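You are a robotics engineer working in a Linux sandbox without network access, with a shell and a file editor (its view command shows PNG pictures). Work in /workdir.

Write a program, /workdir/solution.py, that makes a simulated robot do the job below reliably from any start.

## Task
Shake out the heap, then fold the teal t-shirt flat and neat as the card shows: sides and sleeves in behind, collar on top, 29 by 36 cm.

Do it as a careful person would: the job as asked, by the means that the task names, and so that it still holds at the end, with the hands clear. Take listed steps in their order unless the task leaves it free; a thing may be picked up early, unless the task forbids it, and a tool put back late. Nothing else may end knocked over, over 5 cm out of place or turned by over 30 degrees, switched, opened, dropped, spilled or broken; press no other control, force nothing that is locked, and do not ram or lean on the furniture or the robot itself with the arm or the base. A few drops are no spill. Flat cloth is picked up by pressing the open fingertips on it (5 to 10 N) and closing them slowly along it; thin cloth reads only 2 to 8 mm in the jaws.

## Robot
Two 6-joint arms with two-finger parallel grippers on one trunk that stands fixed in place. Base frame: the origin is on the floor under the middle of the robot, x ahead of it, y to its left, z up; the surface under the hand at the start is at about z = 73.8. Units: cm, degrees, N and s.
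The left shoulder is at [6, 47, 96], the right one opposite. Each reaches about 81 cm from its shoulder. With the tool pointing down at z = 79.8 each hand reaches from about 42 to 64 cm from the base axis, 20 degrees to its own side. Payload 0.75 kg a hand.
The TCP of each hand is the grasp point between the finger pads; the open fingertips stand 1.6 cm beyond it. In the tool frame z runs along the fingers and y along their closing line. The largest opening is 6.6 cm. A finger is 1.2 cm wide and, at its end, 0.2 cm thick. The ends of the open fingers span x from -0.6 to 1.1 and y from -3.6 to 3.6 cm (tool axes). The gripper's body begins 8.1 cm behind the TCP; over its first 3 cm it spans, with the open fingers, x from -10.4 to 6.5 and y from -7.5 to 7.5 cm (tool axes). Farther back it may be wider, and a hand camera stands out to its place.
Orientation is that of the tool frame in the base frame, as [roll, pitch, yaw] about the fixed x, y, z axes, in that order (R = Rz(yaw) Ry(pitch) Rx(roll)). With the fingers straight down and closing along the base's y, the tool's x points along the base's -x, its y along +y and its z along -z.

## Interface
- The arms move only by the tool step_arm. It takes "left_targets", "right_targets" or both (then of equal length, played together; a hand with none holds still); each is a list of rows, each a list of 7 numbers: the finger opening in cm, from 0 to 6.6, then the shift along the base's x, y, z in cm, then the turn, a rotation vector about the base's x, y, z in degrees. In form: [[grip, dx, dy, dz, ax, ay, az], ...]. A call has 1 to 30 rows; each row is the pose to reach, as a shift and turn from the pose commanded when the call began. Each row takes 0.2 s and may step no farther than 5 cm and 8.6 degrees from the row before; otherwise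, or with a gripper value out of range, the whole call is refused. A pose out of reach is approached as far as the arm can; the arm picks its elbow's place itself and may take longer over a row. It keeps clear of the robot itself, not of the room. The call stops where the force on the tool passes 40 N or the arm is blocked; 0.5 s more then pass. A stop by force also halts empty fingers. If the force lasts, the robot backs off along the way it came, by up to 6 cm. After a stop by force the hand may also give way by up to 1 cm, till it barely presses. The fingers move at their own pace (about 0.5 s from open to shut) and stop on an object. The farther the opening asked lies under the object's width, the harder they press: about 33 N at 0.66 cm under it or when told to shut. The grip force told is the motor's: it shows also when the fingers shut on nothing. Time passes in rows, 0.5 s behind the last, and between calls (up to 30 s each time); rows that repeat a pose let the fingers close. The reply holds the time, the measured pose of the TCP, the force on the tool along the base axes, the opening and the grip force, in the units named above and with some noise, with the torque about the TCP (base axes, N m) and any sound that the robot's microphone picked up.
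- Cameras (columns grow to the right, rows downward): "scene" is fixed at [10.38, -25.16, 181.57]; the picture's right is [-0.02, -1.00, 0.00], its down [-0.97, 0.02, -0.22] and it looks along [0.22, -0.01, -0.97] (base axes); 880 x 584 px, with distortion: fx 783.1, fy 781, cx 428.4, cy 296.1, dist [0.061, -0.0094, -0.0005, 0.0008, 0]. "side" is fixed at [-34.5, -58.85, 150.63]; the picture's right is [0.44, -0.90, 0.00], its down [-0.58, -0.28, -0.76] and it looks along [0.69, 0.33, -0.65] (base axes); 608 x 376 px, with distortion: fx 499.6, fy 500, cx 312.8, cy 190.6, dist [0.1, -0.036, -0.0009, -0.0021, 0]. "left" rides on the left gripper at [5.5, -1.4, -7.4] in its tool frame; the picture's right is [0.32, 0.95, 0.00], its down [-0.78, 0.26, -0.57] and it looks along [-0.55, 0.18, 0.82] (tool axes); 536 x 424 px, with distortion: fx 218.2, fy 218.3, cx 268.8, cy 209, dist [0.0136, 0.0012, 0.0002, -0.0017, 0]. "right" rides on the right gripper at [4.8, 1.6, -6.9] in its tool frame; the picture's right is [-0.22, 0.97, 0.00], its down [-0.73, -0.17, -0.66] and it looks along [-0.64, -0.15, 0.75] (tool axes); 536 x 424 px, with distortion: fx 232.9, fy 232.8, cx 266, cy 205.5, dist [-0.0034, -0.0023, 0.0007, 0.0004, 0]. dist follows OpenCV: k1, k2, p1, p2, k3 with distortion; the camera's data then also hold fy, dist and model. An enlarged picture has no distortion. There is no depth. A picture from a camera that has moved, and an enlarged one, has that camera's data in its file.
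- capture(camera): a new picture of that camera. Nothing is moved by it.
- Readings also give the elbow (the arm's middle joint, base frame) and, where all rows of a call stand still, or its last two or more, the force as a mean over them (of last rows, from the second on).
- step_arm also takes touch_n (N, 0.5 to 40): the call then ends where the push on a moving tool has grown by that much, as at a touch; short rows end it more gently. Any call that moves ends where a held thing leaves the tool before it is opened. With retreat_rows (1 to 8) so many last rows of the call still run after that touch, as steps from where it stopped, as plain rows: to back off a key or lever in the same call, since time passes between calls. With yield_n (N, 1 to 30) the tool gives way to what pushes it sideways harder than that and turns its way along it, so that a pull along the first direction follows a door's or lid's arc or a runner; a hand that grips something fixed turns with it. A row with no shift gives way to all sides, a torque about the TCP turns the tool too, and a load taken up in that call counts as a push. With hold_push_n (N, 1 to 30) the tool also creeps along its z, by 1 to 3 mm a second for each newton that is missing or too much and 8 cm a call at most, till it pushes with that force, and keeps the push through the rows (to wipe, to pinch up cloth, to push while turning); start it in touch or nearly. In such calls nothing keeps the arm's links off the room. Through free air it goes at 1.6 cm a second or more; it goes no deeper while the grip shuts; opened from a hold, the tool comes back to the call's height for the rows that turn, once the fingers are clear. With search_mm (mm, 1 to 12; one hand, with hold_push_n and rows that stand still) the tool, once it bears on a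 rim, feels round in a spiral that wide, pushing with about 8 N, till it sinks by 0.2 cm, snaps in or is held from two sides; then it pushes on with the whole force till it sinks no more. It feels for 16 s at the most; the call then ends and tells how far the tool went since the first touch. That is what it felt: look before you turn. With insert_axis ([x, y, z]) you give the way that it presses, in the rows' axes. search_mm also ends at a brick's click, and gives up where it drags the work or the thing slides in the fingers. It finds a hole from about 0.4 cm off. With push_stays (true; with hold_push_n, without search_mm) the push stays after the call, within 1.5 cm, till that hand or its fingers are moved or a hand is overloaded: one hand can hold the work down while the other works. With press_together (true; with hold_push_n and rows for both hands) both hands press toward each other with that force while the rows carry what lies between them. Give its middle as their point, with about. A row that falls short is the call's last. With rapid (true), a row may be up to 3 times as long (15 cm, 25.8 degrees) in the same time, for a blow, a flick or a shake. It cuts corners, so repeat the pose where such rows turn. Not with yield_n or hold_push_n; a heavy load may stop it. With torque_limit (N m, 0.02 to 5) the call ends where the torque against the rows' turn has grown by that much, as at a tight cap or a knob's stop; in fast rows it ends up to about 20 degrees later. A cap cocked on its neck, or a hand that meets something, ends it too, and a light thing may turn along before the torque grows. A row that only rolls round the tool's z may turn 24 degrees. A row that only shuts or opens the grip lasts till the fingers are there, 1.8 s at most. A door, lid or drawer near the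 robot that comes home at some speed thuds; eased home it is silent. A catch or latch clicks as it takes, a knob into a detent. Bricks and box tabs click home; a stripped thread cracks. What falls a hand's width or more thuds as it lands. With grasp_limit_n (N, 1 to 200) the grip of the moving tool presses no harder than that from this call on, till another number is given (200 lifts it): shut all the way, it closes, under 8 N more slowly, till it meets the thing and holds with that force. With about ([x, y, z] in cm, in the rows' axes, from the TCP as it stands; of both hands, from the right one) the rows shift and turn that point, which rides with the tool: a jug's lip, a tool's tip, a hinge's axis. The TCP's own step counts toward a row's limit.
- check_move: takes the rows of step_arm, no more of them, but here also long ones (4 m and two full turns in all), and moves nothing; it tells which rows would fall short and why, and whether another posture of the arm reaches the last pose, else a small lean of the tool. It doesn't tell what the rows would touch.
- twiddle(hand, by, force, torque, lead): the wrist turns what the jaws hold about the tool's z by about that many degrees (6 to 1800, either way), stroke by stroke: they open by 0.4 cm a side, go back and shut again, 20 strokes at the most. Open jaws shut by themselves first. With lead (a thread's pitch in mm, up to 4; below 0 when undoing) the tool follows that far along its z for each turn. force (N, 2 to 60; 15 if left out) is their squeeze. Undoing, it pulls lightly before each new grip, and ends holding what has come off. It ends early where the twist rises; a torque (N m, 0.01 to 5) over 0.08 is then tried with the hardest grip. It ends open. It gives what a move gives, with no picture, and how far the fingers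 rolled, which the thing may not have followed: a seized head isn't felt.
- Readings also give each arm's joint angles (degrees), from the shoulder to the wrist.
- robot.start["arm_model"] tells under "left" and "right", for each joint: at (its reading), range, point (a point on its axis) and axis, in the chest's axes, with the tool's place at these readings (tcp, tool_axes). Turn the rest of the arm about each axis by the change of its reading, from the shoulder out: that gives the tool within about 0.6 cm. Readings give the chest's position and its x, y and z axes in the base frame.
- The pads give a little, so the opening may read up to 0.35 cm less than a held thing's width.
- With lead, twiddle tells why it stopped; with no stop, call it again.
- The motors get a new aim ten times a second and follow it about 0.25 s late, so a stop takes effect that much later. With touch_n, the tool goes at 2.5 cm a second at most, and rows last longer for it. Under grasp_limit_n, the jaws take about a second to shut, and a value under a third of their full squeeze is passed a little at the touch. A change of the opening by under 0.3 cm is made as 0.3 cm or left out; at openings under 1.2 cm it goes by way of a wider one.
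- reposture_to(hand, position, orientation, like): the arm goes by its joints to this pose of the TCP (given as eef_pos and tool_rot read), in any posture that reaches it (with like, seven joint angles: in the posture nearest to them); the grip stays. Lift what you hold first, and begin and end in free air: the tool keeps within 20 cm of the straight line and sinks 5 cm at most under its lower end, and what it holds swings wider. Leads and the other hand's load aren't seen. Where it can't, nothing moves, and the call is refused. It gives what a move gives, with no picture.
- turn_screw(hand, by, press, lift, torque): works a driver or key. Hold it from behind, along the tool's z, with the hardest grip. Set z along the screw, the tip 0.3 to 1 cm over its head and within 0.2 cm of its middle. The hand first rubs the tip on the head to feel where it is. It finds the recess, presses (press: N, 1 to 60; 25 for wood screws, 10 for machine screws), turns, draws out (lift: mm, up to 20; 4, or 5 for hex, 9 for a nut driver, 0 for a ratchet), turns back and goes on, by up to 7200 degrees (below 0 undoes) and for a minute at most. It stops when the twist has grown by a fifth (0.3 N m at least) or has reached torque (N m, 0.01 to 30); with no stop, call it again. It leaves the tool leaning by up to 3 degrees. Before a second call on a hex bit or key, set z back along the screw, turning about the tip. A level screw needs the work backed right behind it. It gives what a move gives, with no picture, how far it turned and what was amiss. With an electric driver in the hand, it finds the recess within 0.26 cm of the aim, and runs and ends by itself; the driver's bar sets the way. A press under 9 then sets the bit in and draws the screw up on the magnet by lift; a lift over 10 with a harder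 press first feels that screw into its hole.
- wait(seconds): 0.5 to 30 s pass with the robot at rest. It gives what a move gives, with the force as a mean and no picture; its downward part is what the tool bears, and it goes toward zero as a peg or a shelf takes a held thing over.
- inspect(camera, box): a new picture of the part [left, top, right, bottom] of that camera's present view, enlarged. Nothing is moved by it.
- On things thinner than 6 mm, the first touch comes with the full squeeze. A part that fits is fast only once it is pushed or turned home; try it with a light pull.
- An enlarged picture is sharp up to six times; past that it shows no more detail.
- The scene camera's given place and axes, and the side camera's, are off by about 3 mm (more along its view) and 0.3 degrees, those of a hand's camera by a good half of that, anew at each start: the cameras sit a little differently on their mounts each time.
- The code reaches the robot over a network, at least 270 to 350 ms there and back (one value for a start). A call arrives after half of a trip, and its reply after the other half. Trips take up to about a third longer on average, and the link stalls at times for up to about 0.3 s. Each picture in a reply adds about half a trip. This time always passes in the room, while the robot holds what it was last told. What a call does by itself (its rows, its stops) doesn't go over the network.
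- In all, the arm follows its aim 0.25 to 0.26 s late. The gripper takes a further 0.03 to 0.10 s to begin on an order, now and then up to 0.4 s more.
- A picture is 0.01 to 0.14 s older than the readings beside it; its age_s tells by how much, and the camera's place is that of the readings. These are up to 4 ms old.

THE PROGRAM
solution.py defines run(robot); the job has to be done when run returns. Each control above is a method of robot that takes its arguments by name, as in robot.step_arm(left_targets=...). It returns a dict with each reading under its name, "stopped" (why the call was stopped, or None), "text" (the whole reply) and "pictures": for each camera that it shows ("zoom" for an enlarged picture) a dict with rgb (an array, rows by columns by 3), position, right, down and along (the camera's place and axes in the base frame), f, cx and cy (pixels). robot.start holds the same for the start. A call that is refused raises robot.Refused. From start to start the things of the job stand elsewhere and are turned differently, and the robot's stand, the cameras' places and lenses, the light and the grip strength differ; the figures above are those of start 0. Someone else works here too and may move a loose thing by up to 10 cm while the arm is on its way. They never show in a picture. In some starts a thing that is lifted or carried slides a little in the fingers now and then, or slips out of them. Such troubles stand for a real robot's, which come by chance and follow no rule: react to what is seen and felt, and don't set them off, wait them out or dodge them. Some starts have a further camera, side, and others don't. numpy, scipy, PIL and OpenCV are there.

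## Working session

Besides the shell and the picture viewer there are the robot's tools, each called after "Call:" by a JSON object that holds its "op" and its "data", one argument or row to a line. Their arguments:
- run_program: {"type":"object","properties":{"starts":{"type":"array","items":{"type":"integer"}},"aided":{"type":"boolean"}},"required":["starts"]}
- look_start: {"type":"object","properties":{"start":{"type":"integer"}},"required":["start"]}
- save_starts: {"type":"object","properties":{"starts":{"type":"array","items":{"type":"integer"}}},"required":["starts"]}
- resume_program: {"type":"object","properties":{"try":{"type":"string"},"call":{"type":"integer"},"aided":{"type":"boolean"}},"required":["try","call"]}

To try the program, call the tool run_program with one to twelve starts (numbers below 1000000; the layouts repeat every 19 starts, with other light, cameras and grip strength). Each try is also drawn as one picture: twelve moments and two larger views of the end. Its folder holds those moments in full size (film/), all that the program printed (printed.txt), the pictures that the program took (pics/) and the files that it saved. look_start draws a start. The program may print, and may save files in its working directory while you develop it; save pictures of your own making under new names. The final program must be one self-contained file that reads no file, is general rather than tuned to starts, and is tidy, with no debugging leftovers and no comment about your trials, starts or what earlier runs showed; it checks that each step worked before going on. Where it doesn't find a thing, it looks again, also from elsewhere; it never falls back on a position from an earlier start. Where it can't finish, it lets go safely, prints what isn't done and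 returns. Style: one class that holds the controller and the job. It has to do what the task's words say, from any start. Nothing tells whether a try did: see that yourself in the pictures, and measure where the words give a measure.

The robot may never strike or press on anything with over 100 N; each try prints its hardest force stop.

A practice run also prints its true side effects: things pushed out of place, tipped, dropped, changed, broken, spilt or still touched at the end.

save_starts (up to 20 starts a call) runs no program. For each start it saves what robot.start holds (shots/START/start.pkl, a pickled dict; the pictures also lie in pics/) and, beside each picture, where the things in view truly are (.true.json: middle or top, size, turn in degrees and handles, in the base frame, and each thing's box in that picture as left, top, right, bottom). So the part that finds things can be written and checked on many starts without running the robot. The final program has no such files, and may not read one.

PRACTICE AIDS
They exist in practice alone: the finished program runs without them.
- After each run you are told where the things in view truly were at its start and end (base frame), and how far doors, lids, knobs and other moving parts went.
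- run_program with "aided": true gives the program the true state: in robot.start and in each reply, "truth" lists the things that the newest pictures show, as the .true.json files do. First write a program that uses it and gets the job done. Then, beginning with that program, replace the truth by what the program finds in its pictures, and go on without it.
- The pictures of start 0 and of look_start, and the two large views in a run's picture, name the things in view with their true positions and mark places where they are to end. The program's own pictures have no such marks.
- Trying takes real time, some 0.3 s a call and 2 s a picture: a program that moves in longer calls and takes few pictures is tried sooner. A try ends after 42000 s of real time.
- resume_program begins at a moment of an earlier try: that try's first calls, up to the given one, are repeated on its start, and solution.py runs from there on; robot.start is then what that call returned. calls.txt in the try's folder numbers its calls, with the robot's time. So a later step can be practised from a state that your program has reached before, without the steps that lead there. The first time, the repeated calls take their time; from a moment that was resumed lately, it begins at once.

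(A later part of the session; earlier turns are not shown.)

```bash
cd /workdir; cat src/e_fold.py src/z_tail.py; cat src/devwrap.py | head -150; cat dev/s_full.py dev/parcel.py
```

```text
    # ---------------------------------------------------------------- folding

    def look_at_front(self, way, height=0.6):
        """The middles of the collar and of the print's top edge, the direction from one to the other, and whether the collar is smooth."""
        self.find_shirt(height)
        found = self.find_print(way)
        if not found:
            raise Setback("the print is not on top")
        collar, smooth = self.find_collar(*found)
        return collar, found[0], heading(found[0] - collar), smooth

    def fold_across(self, spots):
        """Takes the open shirt by its sides and lays it down with the hem's half behind. Tells the direction from collar to crease."""
        self.pinch(spots, 4.6)
        centre, way, rest = self.note_hold()
        rest = max(rest, HEM_WIDTH - 6.5)
        span = rest + 4
        self.move(*self.sweep(centre, way, (-2, 14, rest + 1, 4), (-8, 46, span, 6), (-8, 40, span, 8), (-8, 47, span, 8)))
        self.check_hold()

        def cost(place):
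            shoulder = place(-32.5, WIDTH / 2)
            return (sum(shortfall(lookup(self.access[hand], place(0, SIDE[hand] * 22)), 1, 2) for hand in HANDS)
                    + shortfall(lookup(self.on_table, shoulder), 6, 2) + shortfall(shoulder[..., 0], 29, 2)
                    + shortfall(-norm(shoulder - self.shoulder["right"][:2]), -60)
                    + sum(shortfall(lookup(self.off_card, place(*spot)), 3, 1.5) for spot in (
                        (-41, -8), (-41, -16), (-41, -24), (-33, -18), (-33, -26), (-24, -30), (-16, -30))))

        crease, way = self.best_place((62, 0, 24), cost)
        self.move(*self.drape(crease - 45 * along(way), way, span, LENGTH + 1.5, 4.5),
                  *self.sweep(crease, way, (-2, 3.5, span - 1, 2), (0, 2.6, rest + 0.5, 1.5)))
        self.check_hold()
        self.let_go()
        return way

    def scoop(self, way):
        """Takes all layers along the line of the left fold: at the shoulder, where they lie open, and at the crease."""
        _, origin, way, _ = self.look_at_front(way)
        middle, ahead = origin + HELD_LINE * along(way + 90), along(way)
        to_shoulder, to_crease = (self.reach_of_cloth(middle, way + turn) for turn in (180, 0))
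        if not 30.5 < to_shoulder + to_crease < 36.5:
            raise Setback("the fold across is not where it should be")
        outer_tip = self.above(middle - (to_shoulder + 0.9) * ahead, 0)
        for roll in range(0, 40, 3):
            turn = Rotation.from_rotvec(at_height(roll * ahead, 0), degrees=True) * attitude(way, 4, -90)
            if self.reaches("right", outer_tip + at_height([6, 2] @ frame(way), 2), turn.apply(UP)):
                break
        self.seat({"left": self.fingertips_at("left", middle + (to_crease - 1.7) * ahead, way - 90),
                   "right": (outer_tip - turn.apply([0, -OPEN / 2 - 0.2, FINGERTIP]), turn)}, {"left": 4.5, "right": OPEN})
        # The right hand ploughs in till it has the hem; the left one's shift evens out the two halves between them.
        deeper = np.clip(1.4 * (to_shoulder + to_crease - 33.6), 0, 2.8)
        self.shut({"left": self.turn["left"].apply([0, 0.35 * deeper - BALANCE, 0]) - 0.4 * UP,
                   "right": at_height((3.1 + deeper) * ahead, -0.7)}, 8, hold_push_n=4)

    def lay_sides(self, edge, way, span, fronts):
        """Trails the far side onto the table, then turns the front back over it; the held side slips in under it.
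        Fronts says how much cloth is to lie on top ahead of each hand."""
        def leg(station, step, flare):
            return {hand: self.sweep(edge, way, (*station(front), step), flare=flare)[0][hand]
                    for hand, front in zip(HANDS, fronts)} | {"step": step}

        self.move(*self.sweep(edge, way, *[(-9, height, span, 7) for height in (55, 51, 57)], flare=FLARE), {"rows": 2},
                  *self.sweep(edge, way, (-9, 51, span, 4), (3, 45.5, span, 4), (16, 37, span, 4), flare=FLARE),
                  leg(lambda front: (50 - front, front + 3, span), 3, FLARE))
        self.move(leg(lambda front: (52.5 - 1.5 * front, 14, span), 3.5, FLARE / 2),
                  leg(lambda front: (49.4 - 2 * front, 3, span - 1), 2.5, 0))
        self.check_hold()

    def excess_ahead(self):
        """By how much the front is too wide ahead of each hand, as far as it is seen.
        What the near edge misses is shared between the width and the collar's place."""
        self.survey(["scene"], 1.5)
        way, steps = heading(self.aim["left"] - self.aim["right"]), np.arange(7, 22, 0.1)
        found = self.find_print(way)
        if not found:
            return np.zeros(2)
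        bare = np.array([lookup(self.known & ~self.shirt, found[0] + down * along(way) + steps[:, None] * along(way + turn)) > 0.5
                         for down, turn in ((8, -90), (-10, -90), (0, 90))])
        excess = (steps[bare.argmax(1)] - HALF_WIDTH) * bare.any(1)
        return (excess[:2] + 0.4 * excess[2]) * bare.any(1)[:2]

    def fold_sides(self):
        """Folds both sides in behind, again if the width comes out wrong. Tells the direction from collar to crease."""
        centre, way, rest = self.note_hold()
        span = rest + 3.5
        self.move(*self.sweep(centre, way, (0, 12, rest + 1, 3), (0, 35, span, 6), flare=FLARE))
        self.check_hold()

        def cost(place):
            return (sum(shortfall(lookup(self.access[hand], place(ahead, SIDE[hand] * 14)), margin)
                        for hand in HANDS for ahead, margin in ((0, 5), (25, 0)))
                    + shortfall(lookup(self.off_card, place(10, -22)), 6) + shortfall(lookup(self.on_table, place(-7, 18)), 1.5)
                    - sum(2 * lookup(self.in_view, place(ahead, 15)) for ahead in range(18, 27)))

        edge, way = self.best_place((35, -9, -4), cost)
        fronts = FRONTS
        for allowed in (1.1, 1.5, np.inf):
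            self.lay_sides(edge, way, span, fronts)
            excess = self.excess_ahead()
            if max(abs(excess)) < allowed:
                break
            fronts = np.clip(fronts - 0.85 * excess, FRONTS - 3, FRONTS + 3)
            self.move(*self.sweep(edge, way, (8, 25, span, 6)))
        self.let_go(6.0, rise=1.0)
        return way + 90

    def pat(self, places, heights):
        """Presses the highest of these places down with the fingertips."""
        poses = {hand: [] for hand in HANDS}
        for _ in range(5):
            if heights.max() > 0.5 * STANDS_UP:
                xy = places[heights.argmax()]
                hand = max(HANDS, key=lambda hand: lookup(self.access[hand], xy))
                poses[hand].append(self.fingertips_at(hand, xy, self.azimuth(hand, xy)))
                heights = heights * (norm(places - xy) > 2.8)
        for hand in HANDS:
            legs = [{hand: (place + 22 * UP, self.facing(hand, place, turn), 3.5)} for place, turn in poses[hand][:1]]
            for place, turn in poses[hand]:
                legs += [{hand: (place + 9 * UP, turn), "step": 4}, {hand: (place + 0.2 * UP, turn), "step": 1.7}, {"rows": 3},
                         {hand: (place + 10 * UP, turn), "step": 3}, {"rows": 2}]
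            self.move(*legs, *self.withdraw([hand]))

    def flatten(self):
        """Pats the folded shirt till it is flat, and tells how far any part still stands up."""
        for allowed in (0.65, 0.8, 0.9, np.inf):
            self.find_shirt(1.3)
            relief = self.relief()
            standing_up = relief and np.percentile(relief[1], 99.7)
            if not relief or standing_up < allowed * STANDS_UP:
                break
            self.pat(*relief)
        self.move({"left": self.lookout("left")})
        return standing_up

    def measure(self, collar, way):
        """How far the folded shirt's four sides lie from the collar, each in the main and at its farthest."""
        points = GRID[self.shirt] - collar
        way = min(way + np.arange(-12, 12, 0.5), key=lambda trial: np.ptp(points @ frame(trial).T, axis=0).prod())
        sides = []
        for turn in (0, 180, 90, -90):
            outward, aside = frame(way + turn) @ points.T
            strips = np.round(aside - aside.min()).astype(int)
            sides.append(np.percentile(ndimage.maximum(outward, strips, np.unique(strips)), [75, 100]))
        return sides

    def faults(self, way, standing_up):
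        """What is amiss with the folded shirt, by the measures on the card."""
        collar, _, way, smooth = self.look_at_front(way, 1.3)
        crease, top, left, right = self.measure(collar, way)
        top[0] = min(top[0] + COLLAR_TIPS, top[1])
        width = max(left + right, key=lambda size: abs(size - WIDTH))
        length = max(crease + top, key=lambda size: abs(size - LENGTH))
        off_middle, sticking_out = abs(left - right)[0] / 2, np.diff([crease, top, left, right]).max()
        if standing_up is None:
            print("The shirt's flatness could not be measured.")
        checks = ((abs(width - WIDTH) > TOLERANCE - 0.1, f"it is {width:.1f} cm wide"),
                  (abs(length - LENGTH) > TOLERANCE - 0.1, f"it is {length:.1f} cm long"),
                  (off_middle > TOLERANCE - 0.1, f"its collar is {off_middle:.1f} cm off the middle"),
                  (not smooth, "its collar is crumpled"),
                  (sticking_out > STICKS_OUT, f"a part sticks out by {sticking_out:.1f} cm"),
                  ((standing_up or 0) > STANDS_UP, "a part stands up"))
        return [fault for amiss, fault in checks if amiss]

    def work(self):
        """Shakes out and folds the shirt, and begins anew as long as a step fails or the result misses the card's measures."""
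        while True:
            try:
                if self.access is None:
                    self.find_room()
                self.put_down()
                self.hold_hem(self.hold_far_ends(self.take_heap()))
                self.scoop(self.fold_across(self.lay_open()))
                faults = self.faults(self.fold_sides(), self.flatten())
                if not faults:
                    print("The shirt is folded as the card shows.")
                    return
                trouble = "the shirt is folded, but " + " and ".join(faults)
            except (Setback, self.robot.Refused) as setback:
                trouble = f"the shirt is not folded: {setback}"
            if self.reading["clock"] > LAST_START:
                break
            print(f"Beginning anew, as {trouble}.")
        for _ in range(3):
            with contextlib.suppress(Setback, self.robot.Refused):
                self.put_down()
        print(f"Not done: {trouble}.")


def run(robot):
    ShirtFolder(robot).work()


import time as _time, pickle as _pickle


_LOG = open("log.txt", "w", buffering=1)
_print = print


def print(*a):
    _print(*a, file=_LOG)
    if not str(a[0]).startswith(("#", ">", "<", "STATE", "  ")):
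        _print(*a)


def to_px(xy):
    return tuple(int(round(v)) for v in ((MAP_CORNER - np.asarray(xy)[:2]) * MAP_SCALE)[::-1])


class Dev(ShirtFolder):
    KEEP = ("table", "touches", "grey", "camera_skew", "edges", "card", "twist")

    def __init__(s, robot):
        s.n, s.t0, s.truth, s.robot, s.im = 0, _time.time(), None, robot, None
        s.note(robot.start)
        if "left_eef_pos" not in robot.start:
            robot.start.update(robot.wait(seconds=0.5)); s.n += 1
        super().__init__(robot)

    def restore(s, st):
        s.n += st.pop("n")
        s.__dict__.update(st); s.card = np.array(s.card); s.edges = np.array(s.edges); s.camera_skew = {h: np.array(v) for h, v in s.camera_skew.items()}
        s.map_table(); s.in_view = np.ones(MAP_SHAPE)
        for h in HANDS:
            w = s.reading[h + "_gripper_width"]; s.grip[h] = 0 if w < 1.3 else min(OPEN, w)

    def state(s):
        plain = lambda v: {k: plain(x) for k, x in v.items()} if isinstance(v, dict) else None if v is None else np.round(v, 3).tolist()
        print("STATE", {"n": s.n, **{k: plain(getattr(s, k)) for k in s.KEEP}})

    def note(s, r):
        for t in r.get("truth") or []:
            if "shirt" in t["name"]:
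                s.truth = t

    def call(s, name, **k):
        t = _time.time()
        assert t - s.t0 < 8300, "out of real time"
        r = super().call(name, **k)
        s.n += 1
        s.note(r)
        msg = "#%d %s %.0f/%.0f" % (s.n, k.get("camera", name), _time.time() - t, _time.time() - s.t0)
        if "left_eef_pos" in r:
            msg += " t=%.1f" % r["clock"]
            for h in HANDS:
                if h + "_targets" in k:
                    f = lambda v: " ".join("%.1f" % x for x in v)
                    msg += " | %s [%s] e[%s] F[%s] w%.2f g%.0f" % (h[0], f(r[h + "_eef_pos"]), f(r[h + "_eef_pos"] - s.aim[h] - k[h + "_targets"][-1][1:4]), f(r[h + "_force"]), r[h + "_gripper_width"], r[h + "_grip_force"])
        if name in ("capture", "inspect"):
            key = k["camera"] if name == "capture" else "zoom"
            _pickle.dump(({k: v for k, v in s.reading.items() if k not in ("pictures", "text")}, s.truth, {k: getattr(s, k) for k in s.KEEP},
                          {**r["pictures"][key], "rgb": cv2.imencode(".jpg", r["pictures"][key]["rgb"][..., ::-1], [1, 96, cv2.IMWRITE_JPEG_SAMPLING_FACTOR, cv2.IMWRITE_JPEG_SAMPLING_FACTOR_444])[1]}),
                         open("cap_%03d_%s.pkl" % (s.n, key), "wb"))
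        extra = [l for l in r["text"].split("\n") if not l.startswith(("left_", "right_", "chest", "clock", "taken", "stops so far", "left joints", "right joints"))]
        print(msg, *(["!!"] + extra if any(extra) else []))
        return r

    def survey(s, *a, **k):
        super().survey(*a, **k)
        s.im = s.colours[..., ::-1].copy(); s.imname = "dbg_%03d.jpg" % s.n
        for m, c in ((s.shirt, (0, 255, 255)), (s.on_table > 0, (0, 0, 255)), (s.off_card < 0, (0, 0, 255))):
            cv2.drawContours(s.im, cv2.findContours(m.astype(np.uint8), cv2.RETR_LIST, cv2.CHAIN_APPROX_NONE)[0], -1, c, 1)
        if s.truth:
            print("   TRUTH", s.truth["own_corners"], "neck", s.truth["neck"], "open", s.truth["lies_open"], "top", s.truth["top_z"])
            for name, p in zip("HhSsN", s.truth["own_corners"] + [s.truth["neck"]]):
                cv2.circle(s.im, to_px(p), 2, (255, 0, 255), -1); cv2.putText(s.im, name, to_px(p), 0, 0.5, (255, 0, 255), 1)
        cv2.imwrite(s.imname, s.im)
        s.state()

    def mark(s, pts, colour=(0, 0, 255), closed=None):
        if s.im is None:
            return
        if closed is None:
            for p in pts:
                cv2.circle(s.im, to_px(p), 5, colour, 1)
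        else:
            cv2.polylines(s.im, [np.array([to_px(p) for p in pts])], closed, colour, 1)
        cv2.imwrite(s.imname, s.im)

    def corner(s, cost):
        out = super().corner(cost); s.mark([out], (255, 255, 255)); print("< corner", out.round(1).tolist())
        return out

    def seat(s, poses, *a, **k):
        s.mark([p + FINGERTIP * R.apply(UP) for p, R in poses.values()])
        return super().seat(poses, *a, **k)

    def shut(s, shifts, rows, **k):
        if k: print("  LEFT"); s.picture("left"); s.picture("right")
        super().shut(shifts, rows, **k)
        if k: s.picture("left"); s.picture("right"); print("  GRIP", BALANCE, [v.round(1).tolist() for v in shifts.values()], [s.reading[h + "_gripper_width"] for h in HANDS])

    def lay_sides(s, edge, way, span, plan):
        print("> lay_sides", plan.round(1))
        if plan is FRONTS:
            s.move(*s.sweep(edge, way, (-9, 55, span, 7), flare=FLARE), {"rows": 2})
            s.picture("left"); t = s.truth; L, R = (np.array(s.reading[h + "_eef_pos"]) for h in HANDS)
            loc = lambda p: [*np.round(frame(way) @ (np.array(p) - R)[:2], 1).tolist(), round(p[2] - R[2], 1)]
            if t: print("  X hang %.1f" % span, "L", *loc(L), "| hems", *loc(t["own_corners"][0]), ",", *loc(t["own_corners"][1]), "| sleeve", *loc(t["own_corners"][3]))
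            s.picture("right")
        super().lay_sides(edge, way, span, plan)
        if "side" in s.robot.start["pictures"]:
            print("  SNAP")
            pts = s.above(edge + np.array([[-8, 21], [-8, -21], [33, 21], [33, -21]]) @ frame(way), 2)
            for name in ("scene", "side"):
                cam = {k: np.asarray(v) if isinstance(v, list) else v for k, v in s.robot.start["pictures"][name].items()}
                px = project(cam, pts)[0]; H, W = cam["rgb"].shape[:2]
                with contextlib.suppress(s.robot.Refused):
                    s.call("inspect", camera=name, box=[int(v) for v in np.clip([*px.min(0), *px.max(0)], 0, [W, H, W, H])])


def _trace(name):
    def f(s, *a, **k):
        short = lambda v: np.round(v, 2).tolist() if isinstance(v, (np.ndarray, float)) and np.size(v) < 9 else [short(x) for x in v] if isinstance(v, (tuple, list)) else {k: short(x) for k, x in v.items()} if isinstance(v, dict) and len(v) < 9 else v if isinstance(v, (str, int, bool, np.bool_, type(None))) else "."
        if name not in QUIET:
            print(">", name, *short(a))
        out = getattr(ShirtFolder, name)(s, *a, **k)
        if out is not None:
            print("<", name, short(out))
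        return out
    setattr(Dev, name, f)


QUIET = ("tension", "best_place", "offset_seen", "reach_of_cloth", "note_hold", "find_print", "is_hem", "find_tip")
for _n in [n for n in vars(ShirtFolder) if n not in vars(Dev) and not n.startswith("_") and n not in "shows_print posture rows_needed measured_pose adopt_pose azimuth facing reaches tilts track move play above lookout withdraw pair fingertips_at shut holds check_hold span picture view align find_edge find_card map_table find_shirt let_go sweep drape look_at_front lay_sides_ rim_spot inside take reach_of_cloth".split()]:
    _trace(_n)


def run(robot):
    s = Dev(robot)
    if RESUME:
        s.restore(RESUME)
    try:
        exec(SCRIPT, {**globals(), "s": s})
    except Exception as e:
        import traceback
        print("  ", traceback.format_exc())
        print("EXC", repr(e)[:200], [f.name for f in traceback.extract_tb(e.__traceback__) if f.name != "f"][2:])
s.find_room()
while True:
    try:
        s.put_down(); s.hold_hem(s.hold_far_ends(s.take_heap())); s.scoop(s.fold_across(s.lay_open())); f = s.faults(s.fold_sides(), s.flatten())
        print("END", f, round(s.truth["top_z"] - s.table, 1), round(s.reading["clock"]))
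        break
    except Setback as e:
        import traceback
        print("SET", round(s.reading["clock"]), str(e)[:70], [f.name for f in traceback.extract_tb(e.__traceback__) if f.name not in ("f", "move", "play", "check_hold")][1:])
        s.survey(["scene"])
        if s.reading["clock"] > 260:
            s.put_down()
            break
"""parcel.py RUNNO...: rectified parcels with 29x36 box"""
import sys,pickle,glob,re; sys.path.insert(0,'/workdir/dev')
from core import *
def cap(f):
    rd,truth,st,cam=pickle.load(open(f,'rb')); cam['rgb']=cv2.imdecode(cam['rgb'],1)
    for k in ("position","right","down","along"): cam[k]=np.asarray(cam[k],float)
    return st,cam,truth
def top(f,o,w,h,b):
    st,cam,tr=cap(f); g=o+np.moveaxis(np.mgrid[-24:21:.125,-b:b:.125],0,-1)@frame(w)
    return cv2.remap(cam['rgb'],project(cam,at_height(g,st['table']+h))[0].astype(np.float32),None,cv2.INTER_CUBIC)
out=[]
for P in [p for r in sys.argv[1:] for p in sorted(glob.glob('/workdir/runs/%s*/'%r),key=lambda p:int(p.split('start')[-1][:-1]))]:
    F={}; stage=None
    for l in open(P+'log.txt'):
        m=re.match(r'#(\d+) scene [^!]*$',l)
        if m: n=int(m[1])
        if l.startswith('> ') and l.split()[1] in('scoop','measure','fold_across','lay_open','fold_sides','take_heap'): stage=l.split()[1]
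        if l.startswith('< find_print'): F[stage]=(P+'cap_%03d_scene.pkl'%n,*eval(l[13:]))
        if l.startswith('END') and 'scoop' in F:
            a,b=top(*F['scoop'],.8,30),top(*F['measure'],2.3,21); cv2.rectangle(b,(52,32),(284,320),(0,0,255),1)
            v=np.hstack([a,b]); cv2.putText(v,P.split('/')[-2]+' '+l.strip()[:44],(3,16),0,.55,(0,0,0),3); cv2.putText(v,P.split('/')[-2]+' '+l.strip()[:44],(3,16),0,.55,(0,255,255),1); out.append(v)
while len(out)%2: out.append(out[0]*0)
cv2.imwrite('/workdir/view/a.png',np.vstack([np.hstack(out[i:i+2]) for i in range(0,len(out),2)]))
```

```bash
cd /workdir; sed -i "s/'measure'/'faults'/g" dev/parcel.py; python3 dev/parcel.py 061; for k in 64 65 66 67 68 69 70 71 72 73 74 75; do echo $k $(cat runs/061_start$k/printed.txt | cut -c1-200); done
```

```text
64 END [] 3.5 414
65 END [] 3.6 302
66 SET 294 stopped in row 4 (left hand): the arm was blocked; the commanded pose ['lay_open']
67 SET 696 the shirt did not come to lie open ['lay_open']
68 SET 248 the left hand has no cloth in it ['lay_open', 'hang_out'] END [] 3.6 507
69 END ['it is 42.6 cm long', 'a part stands up'] 5.2 454
70 SET 539 the shirt did not come to lie open ['lay_open']
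71 END ['its collar is crumpled'] 3.8 461
72 END ['it is 39.6 cm long', 'its collar is crumpled'] 3.7 400
73 SET 399 the shirt's corners lie out of reach ['lay_open', 'hold_hem', 'take_beside', 'take']
74 END [] 3.3 455
75 END [] 4.1 366
```

View /workdir/view/a.png

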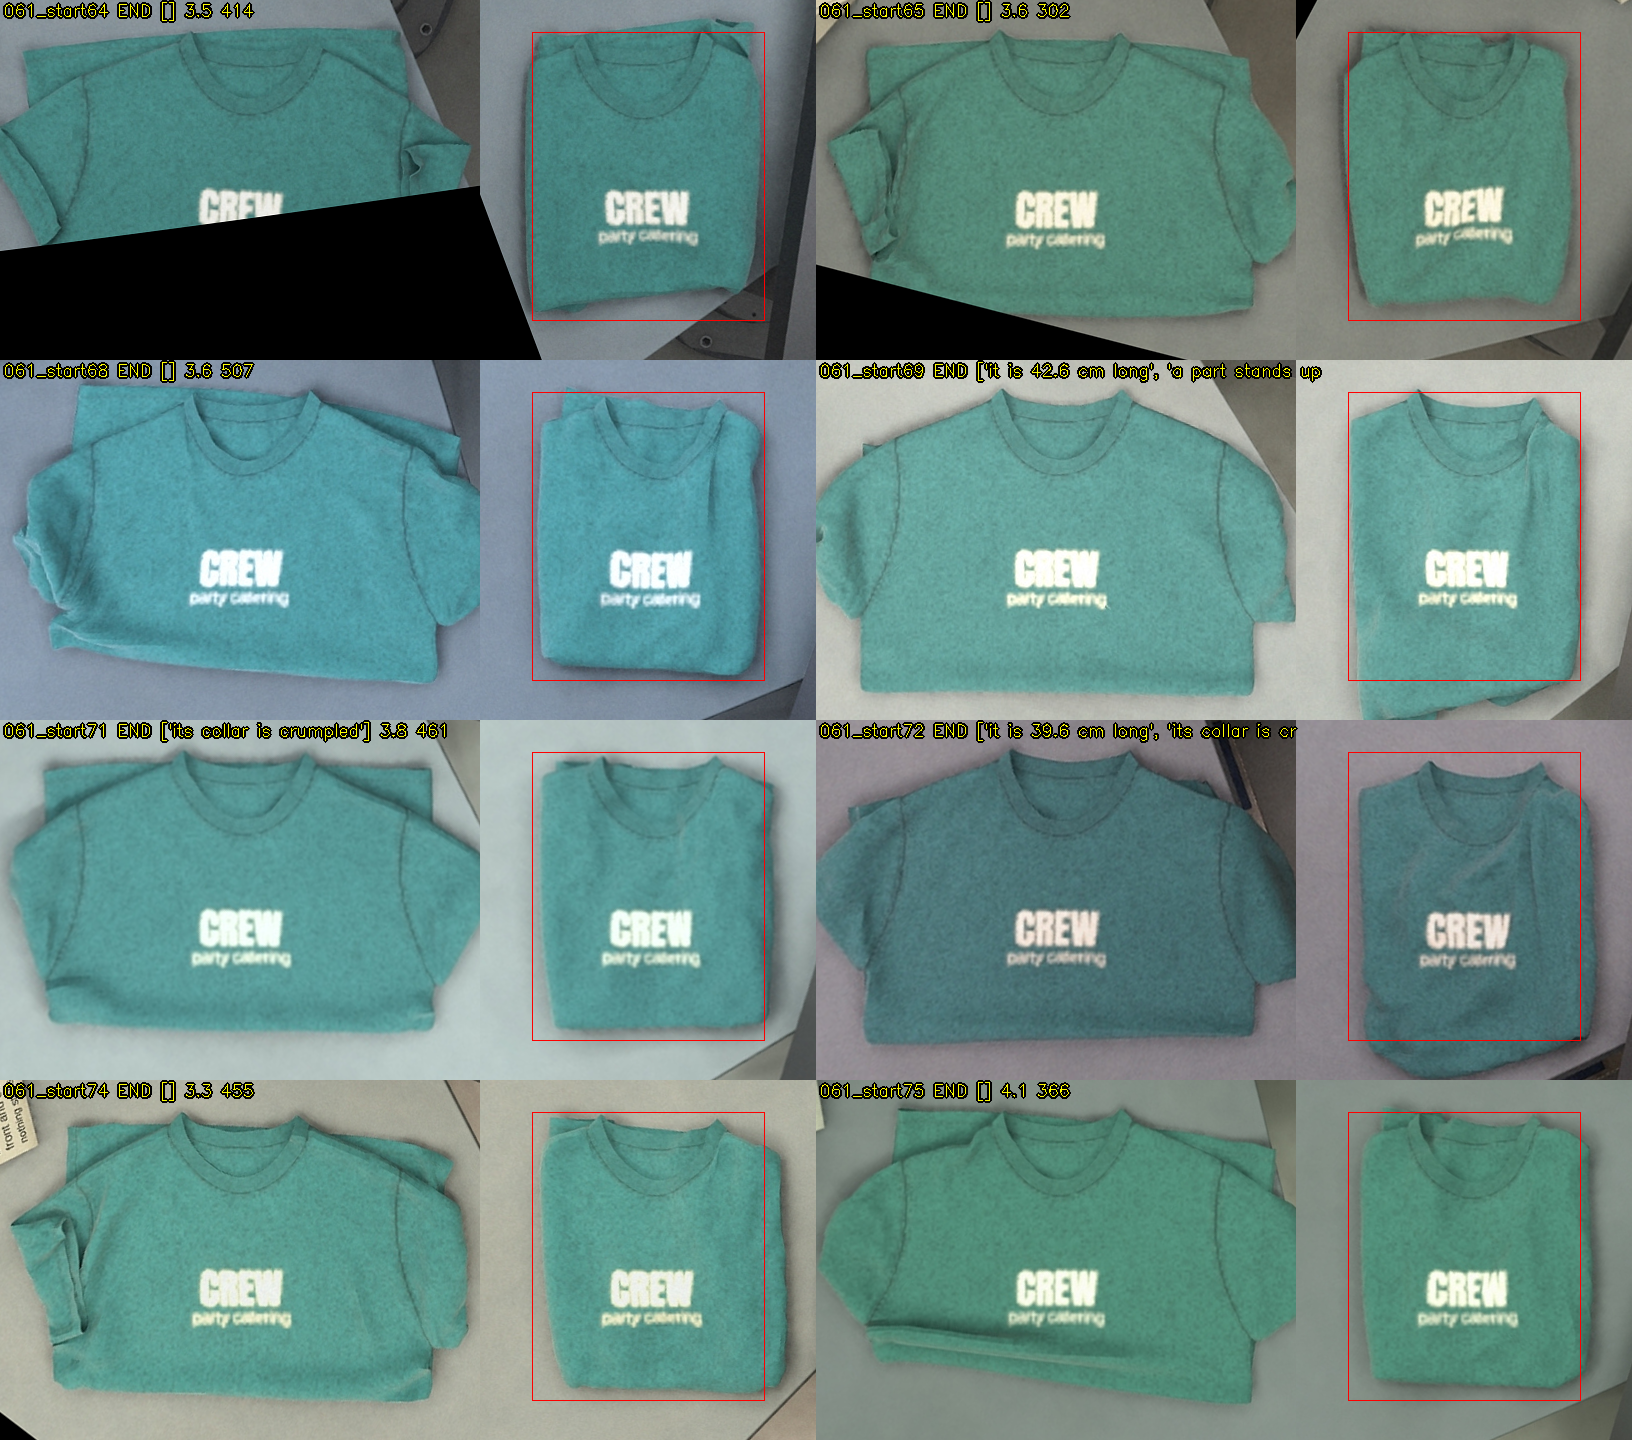

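```bash
cd /workdir; cat dev/dbg.py; python3 dev/dbg.py 061_start67 6 300; cp view/a.png view/b.png; python3 dev/dbg.py 061_start70 5 340
```

```text
"""dbg.py RUN [cols width]: all survey maps of one run"""
import glob,cv2,sys,numpy as np
C,w=(int(sys.argv[2]),int(sys.argv[3])) if len(sys.argv)>2 else (3,600)
f=sorted(glob.glob('/workdir/runs/%s/dbg_*.jpg'%sys.argv[1])); ims=[cv2.resize(cv2.imread(x)[60:350,50:450],(w,int(w*.725)),interpolation=cv2.INTER_AREA) for x in f]
for im,x in zip(ims,f): cv2.putText(im,x[-7:-4],(3,16),0,.6,(0,255,255),2)
while len(ims)%C: ims.append(ims[0]*0)
cv2.imwrite('/workdir/view/a.png',np.vstack([np.hstack(ims[i:i+C]) for i in range(0,len(ims),C)]))
```

View /workdir/view/b.png

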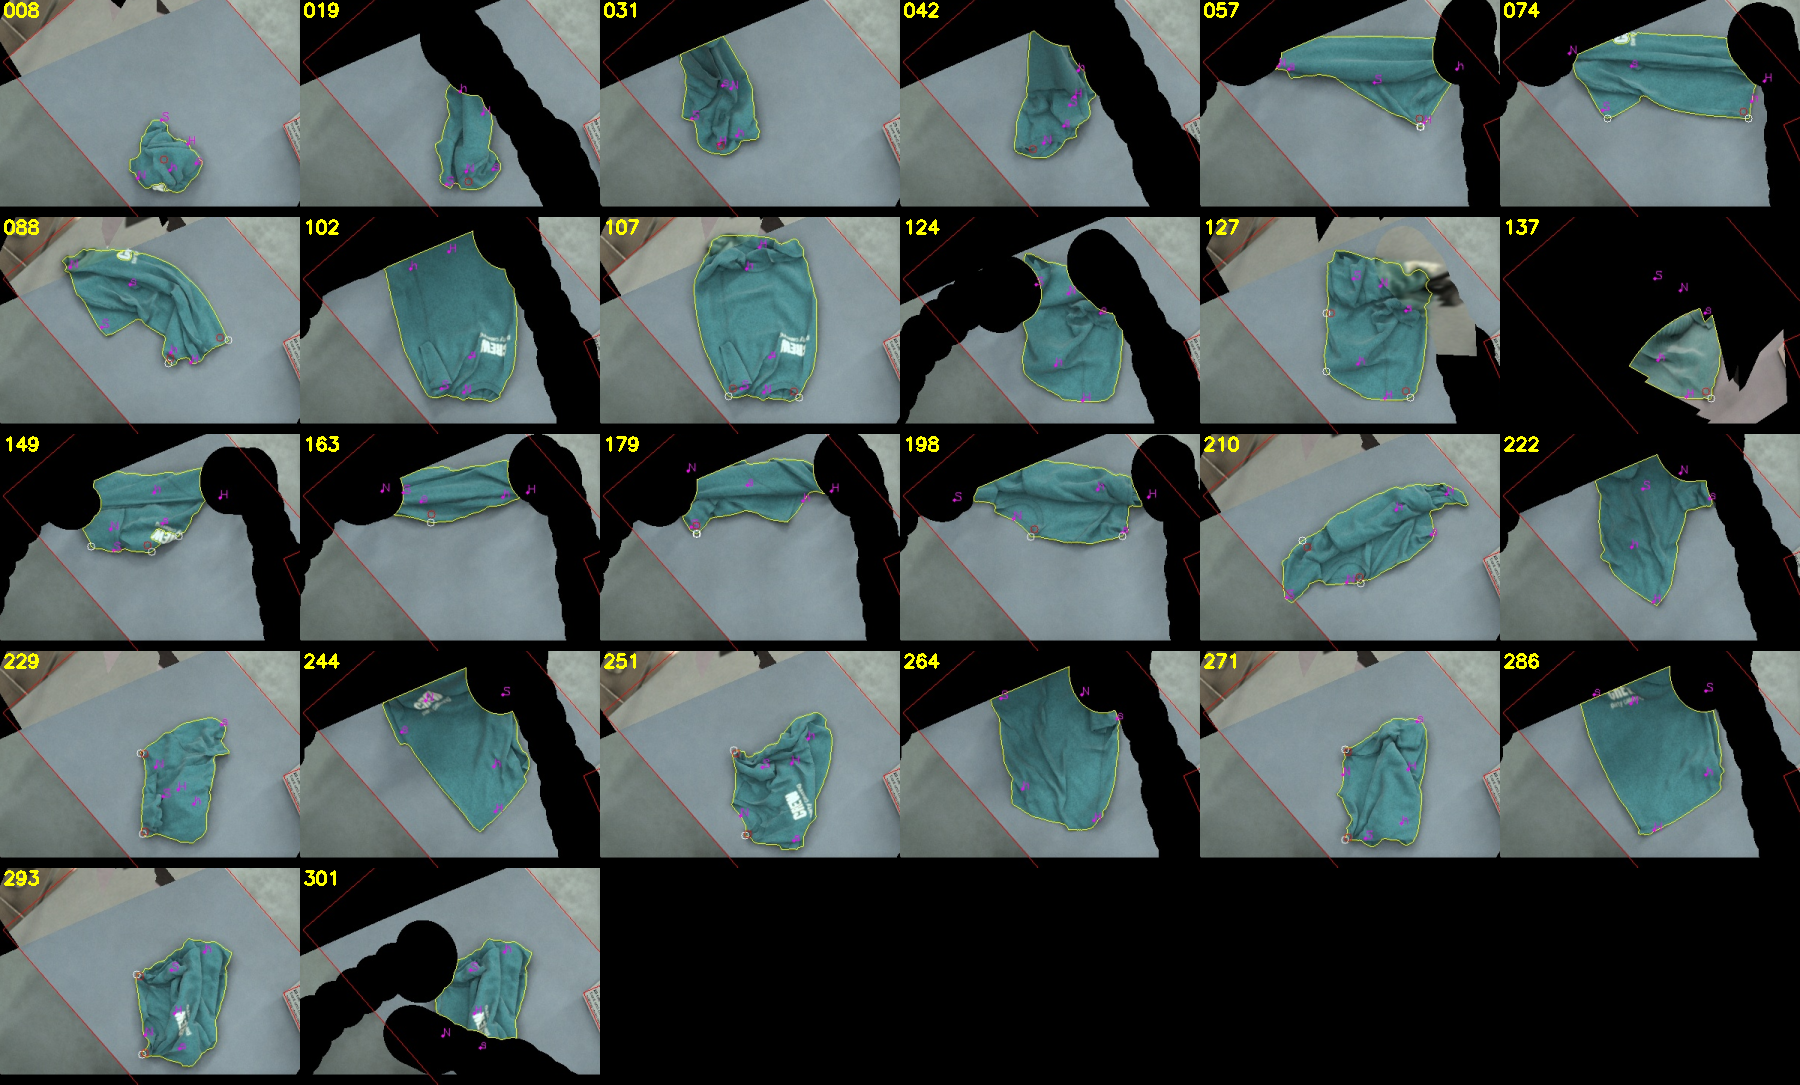

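View /workdir/view/a.png

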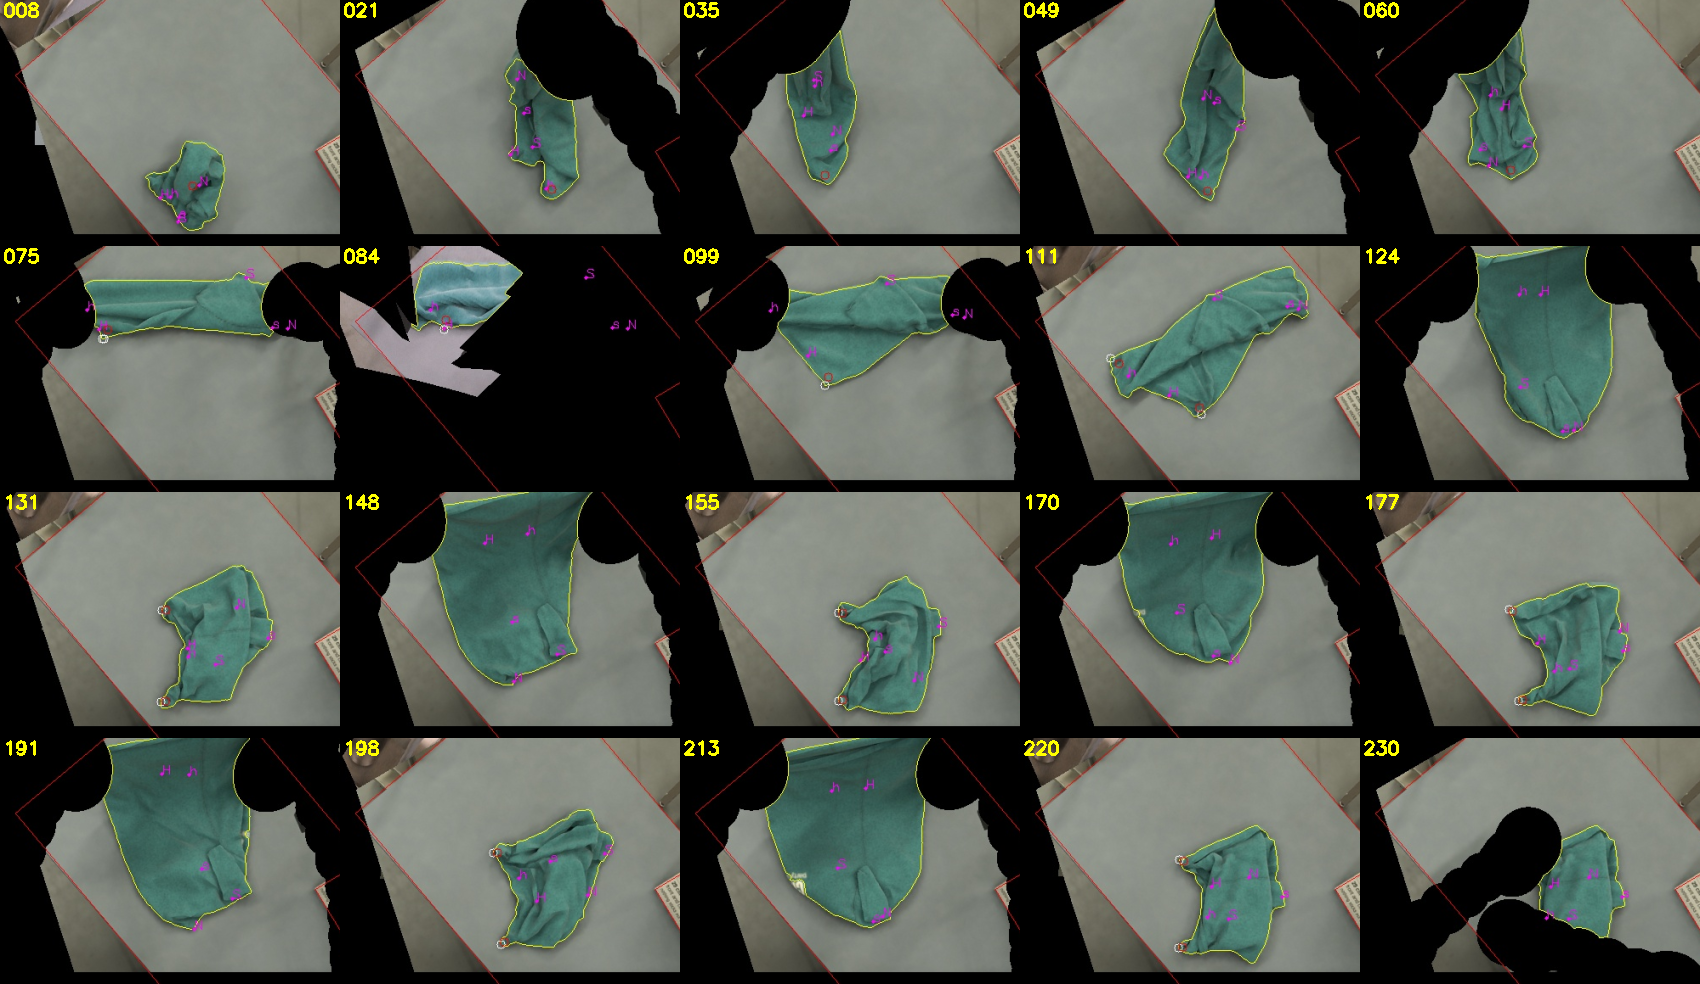

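```bash
cd /workdir; python3 dev/dbg.py 061_start66 6 300; cp view/a.png view/b.png; python3 dev/dbg.py 061_start73 6 300; python3 - <<'E'
import cv2,numpy as np
cv2.imwrite('/workdir/view/a.png',np.vstack([cv2.imread('/workdir/view/b.png'),cv2.imread('/workdir/view/a.png')]))
E
grep -v -e STATE -e TRUTH runs/061_start66/log.txt | grep -B14 -A2 "^SET" | cut -c1-330
```

```text
#130 step_arm 94/4152 t=279.6 | l [53.9 5.9 76.2] e[0.1 -0.4 -0.0] F[-1.9 0.3 7.6] w0.64 g6 | r [42.5 -9.1 76.1] e[-0.0 0.2 -0.1] F[-0.6 0.1 8.1] w0.58 g3
#131 step_arm 42/4195 t=281.5 | l [53.3 6.5 78.2] e[-0.5 0.6 -3.0] F[1.6 -2.0 -1.7] w0.55 g4 | r [42.1 -9.9 78.9] e[-0.4 -0.8 -2.2] F[-1.2 0.3 -1.9] w0.32 g29
#132 step_arm 31/4226 t=283.1 | l [53.4 6.5 78.5] e[-0.4 0.6 -2.7] F[4.9 -4.4 -1.7] w0.43 g13
#133 step_arm 33/4259 t=284.6 | l [53.4 6.5 78.7] e[-0.5 0.6 -2.5] F[-0.6 -0.4 -1.6] w0.38 g29
> lay_open
< best_place [[27.0, -10.0], 8.0]
> hang_out 40.0 71.5
< note_hold [[48.18, -1.58], -37.22, 18.8]
#134 step_arm 32/4292 t=286.1 | l [53.8 6.1 89.1] e[-0.1 0.2 -3.1] F[1.6 -0.9 -1.0] w0.38 g29 | r [42.2 -9.5 90.0] e[-0.2 -0.5 -2.1] F[1.0 1.0 -1.9] w0.32 g29
#135 step_arm 82/4374 t=290.1 | l [52.4 11.2 143.8] e[-1.6 -4.8 -1.8] F[-2.9 -9.1 -4.4] w0.35 g28 | r [53.0 -19.2 144.0] e[-1.0 4.8 -1.7] F[-4.1 10.4 -4.2] w0.29 g28
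< tension 9.75
#136 step_arm 46/4420 t=292.7 | l [52.6 11.8 145.0] e[-1.1 -4.4 -2.3] F[-4.0 -11.2 -5.3] w0.35 g29 | r [53.5 -19.3 145.8] e[-0.5 4.7 -1.8] F[-4.4 12.1 -5.6] w0.29 g28
< hang_out 40.0
#137 step_arm 29/4449 t=294.3 | l [39.7 3.8 138.2] e[-33.0 -12.9 42.0] F[0.1 -0.4 -1.2] w0.32 g28 | r [42.6 -23.4 146.3] e[-35.7 -0.4 50.1] F[1.3 2.5 -0.7] w0.29 g29 !! stopped in row 4 (left hand): the arm was blocked; the commanded pose is now the measured one
SET 294 stopped in row 4 (left hand): the arm was blocked; the commanded pose  ['lay_open']
#138 scene 7/4456
> put_down
```

View /workdir/view/a.png

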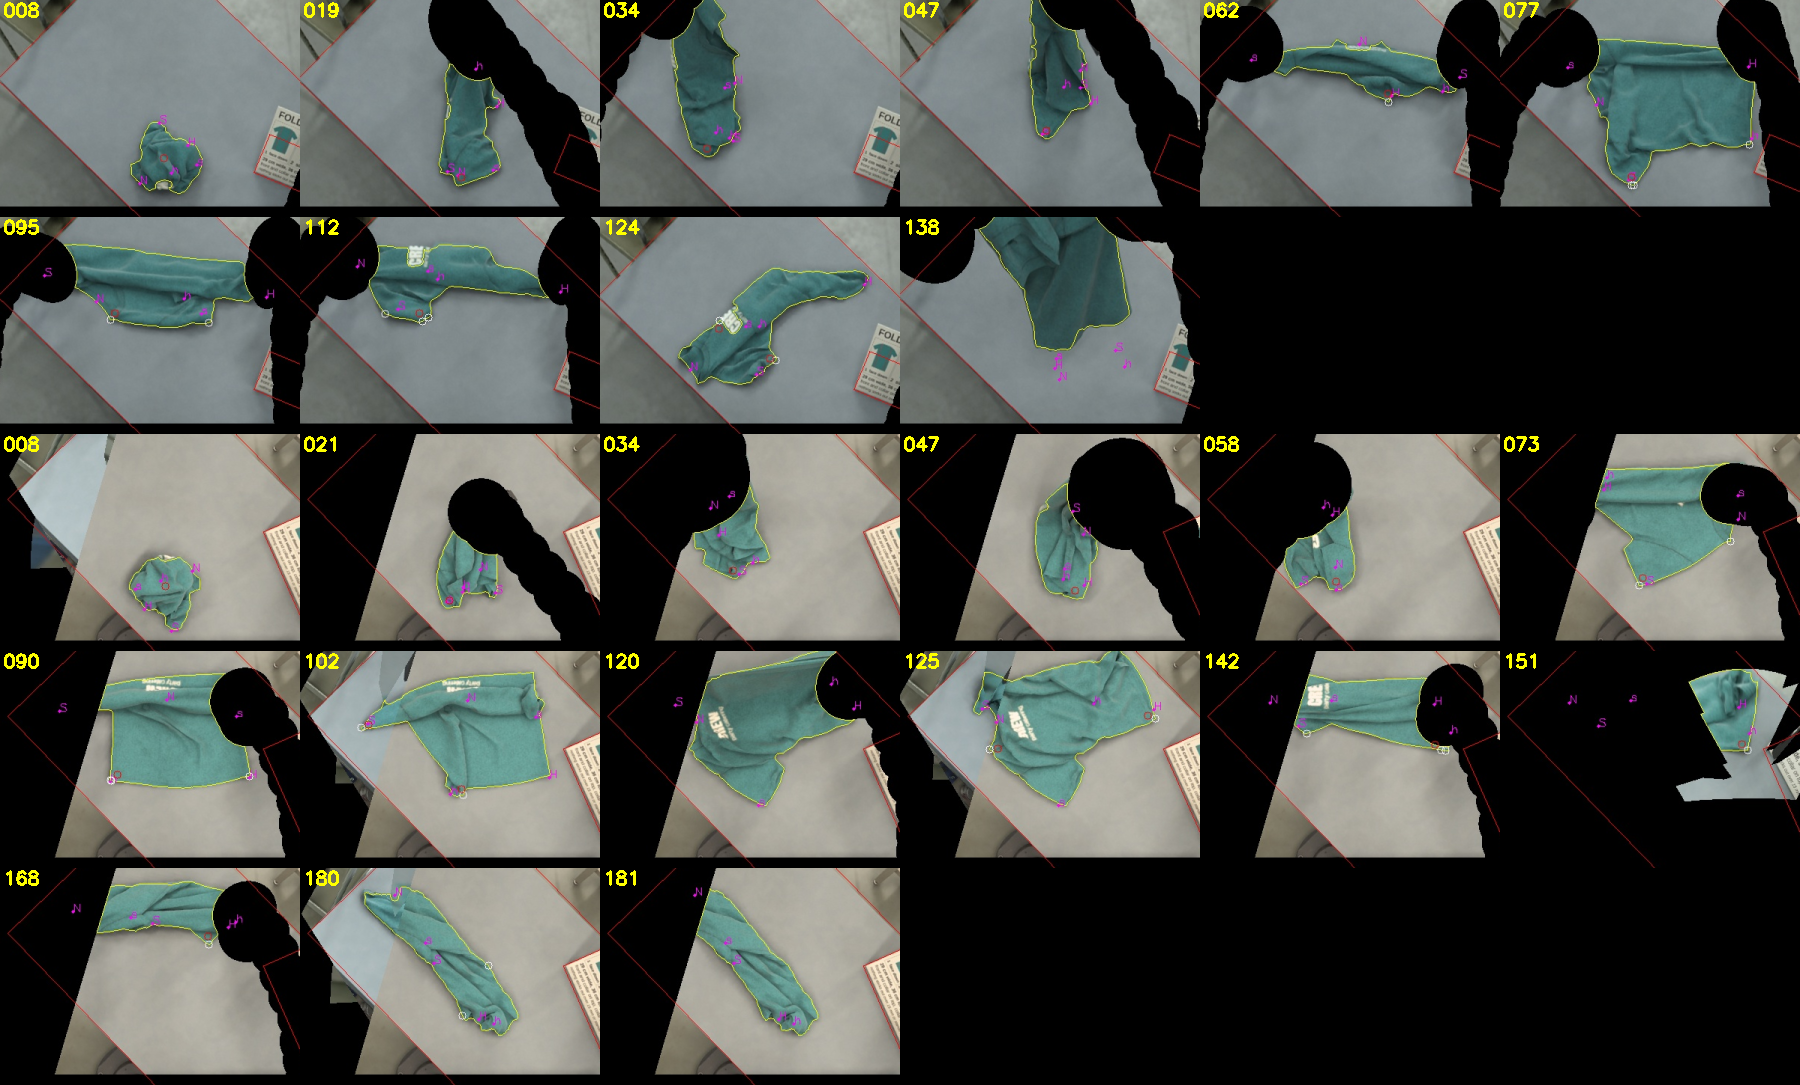

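```bash
cd /workdir; cat dev/states.py; cat dev/t_hem.py; cat dev/replay.py; ls runs | sed 's/_start.*//' | uniq -c | awk '$1>3{printf "%s:%s ",$2,$1}'
```

```text
"""states.py RUNNO...: which corners were held at each spread, and where the corners lay"""
import sys,glob,re,numpy as np
for P in [p for r in sys.argv[1:] for p in sorted(glob.glob('/workdir/runs/%s*/'%r),key=lambda p:int(p.split('start')[-1][:-1]))]:
    pos={}; T=None; held={}; span=None
    for l in open(P+'log.txt'):
        if l[0]=='#':
            n=int(l.split()[0][1:])
            for h,x in re.findall(r'\| ([lr]) \[([^\]]*)\]',l): pos[h]=np.array(x.split(),float)
        m=re.match(r'   TRUTH (.*) neck (.*) open',l)
        if m: T=np.array(eval(m[1])+[eval(m[2])])
        if l.startswith('> pinch'):
            for h,(xy,f) in eval(l[8:l.index('}')+1]).items():
                d=np.linalg.norm(T[:,:2]-xy,axis=1); held[h]=' '.join('%s%.0f'%('HhSsN'[i],d[i]) for i in np.argsort(d) if d[i]<10 or d[i]==d.min())
        if l.startswith('< hang_out'): span=l.split()[2]
        if l.startswith('< dangle'): print(P.split('/')[-2][4:],n,'dangle',l.split()[2],held.get(hand,'heap'))
        if l.startswith('> dangle'): hand=l.split()[2]
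        if l.startswith('> take_heap'): held={}
        if l.startswith('< is_hem'): print(P.split('/')[-2][4:],n,'   spread',held.get('left'),'|',held.get('right'),span,l.split()[2])
from replay import *
s=Replay('/workdir/runs/056_start41/',10)
for d in pickle.load(open('spreads.pkl','rb')):
    s.shirt,s.known,way,ends=d['shirt'],d['known'],d['way'],d['ends']
    low=min(np.array(e)@along(way) for e in ends.values())-9
    l,r=(s.corner(lambda p:.025*p@along(way+a)+shortfall(-p@along(way),-low,.02)) for a in(-40,40))
    H=np.array(d['truth']['own_corners'])[:2,:2]; e=min(max(norm(H-[l,r])),max(norm(H-[r,l])))
    if e<9 or s.is_hem(l,r): print(d['name'],round(e,1),round(norm(l-r),1),s.is_hem(l,r),np.round([low+9-p@along(way) for p in (l,r)]))
import sys,pickle,glob,re,os; sys.path.insert(0,'/workdir/dev')
from core import *
def cap(f):
    rd,truth,st,cam=pickle.load(open(f,'rb')); cam['rgb']=cv2.imdecode(cam['rgb'],1)[...,::-1].copy(); return rd,truth,st,cam
class Replay(ShirtFolder):
    """the folder as it was at the capture with number n of run folder P; captures are replayed, moves ignored"""
    def __init__(s,P,n):
        s.caps=[f for f in sorted(glob.glob(P+'cap_*.pkl')) if int(f.split('cap_')[1].split('_')[0])>=n]
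        rd,s.truth,st,_=cap(s.caps[0]); super().__init__(type('R',(),{'start':rd})); s.__dict__.update(st); s.map_table()
    def move(s,*a,**k): pass
    def call(s,control,camera,box=None):
        key='zoom' if box else camera
        i=[f.endswith(key+'.pkl') for f in s.caps].index(True); s.reading,s.truth,_,cam=cap(s.caps[i]); s.caps=s.caps[i+1:]
        return {'pictures':{key:cam}}
def runs(args): return [p for r in args for p in sorted(glob.glob('/workdir/runs/%s*/'%r if '_' not in r else '/workdir/runs/%s/'%r),key=lambda p:int(p.split('start')[-1][:-1]))]
003:4 022:12 023:8 028:12 033:12 035:12 044:12 056:12 057:12 061:12 
```

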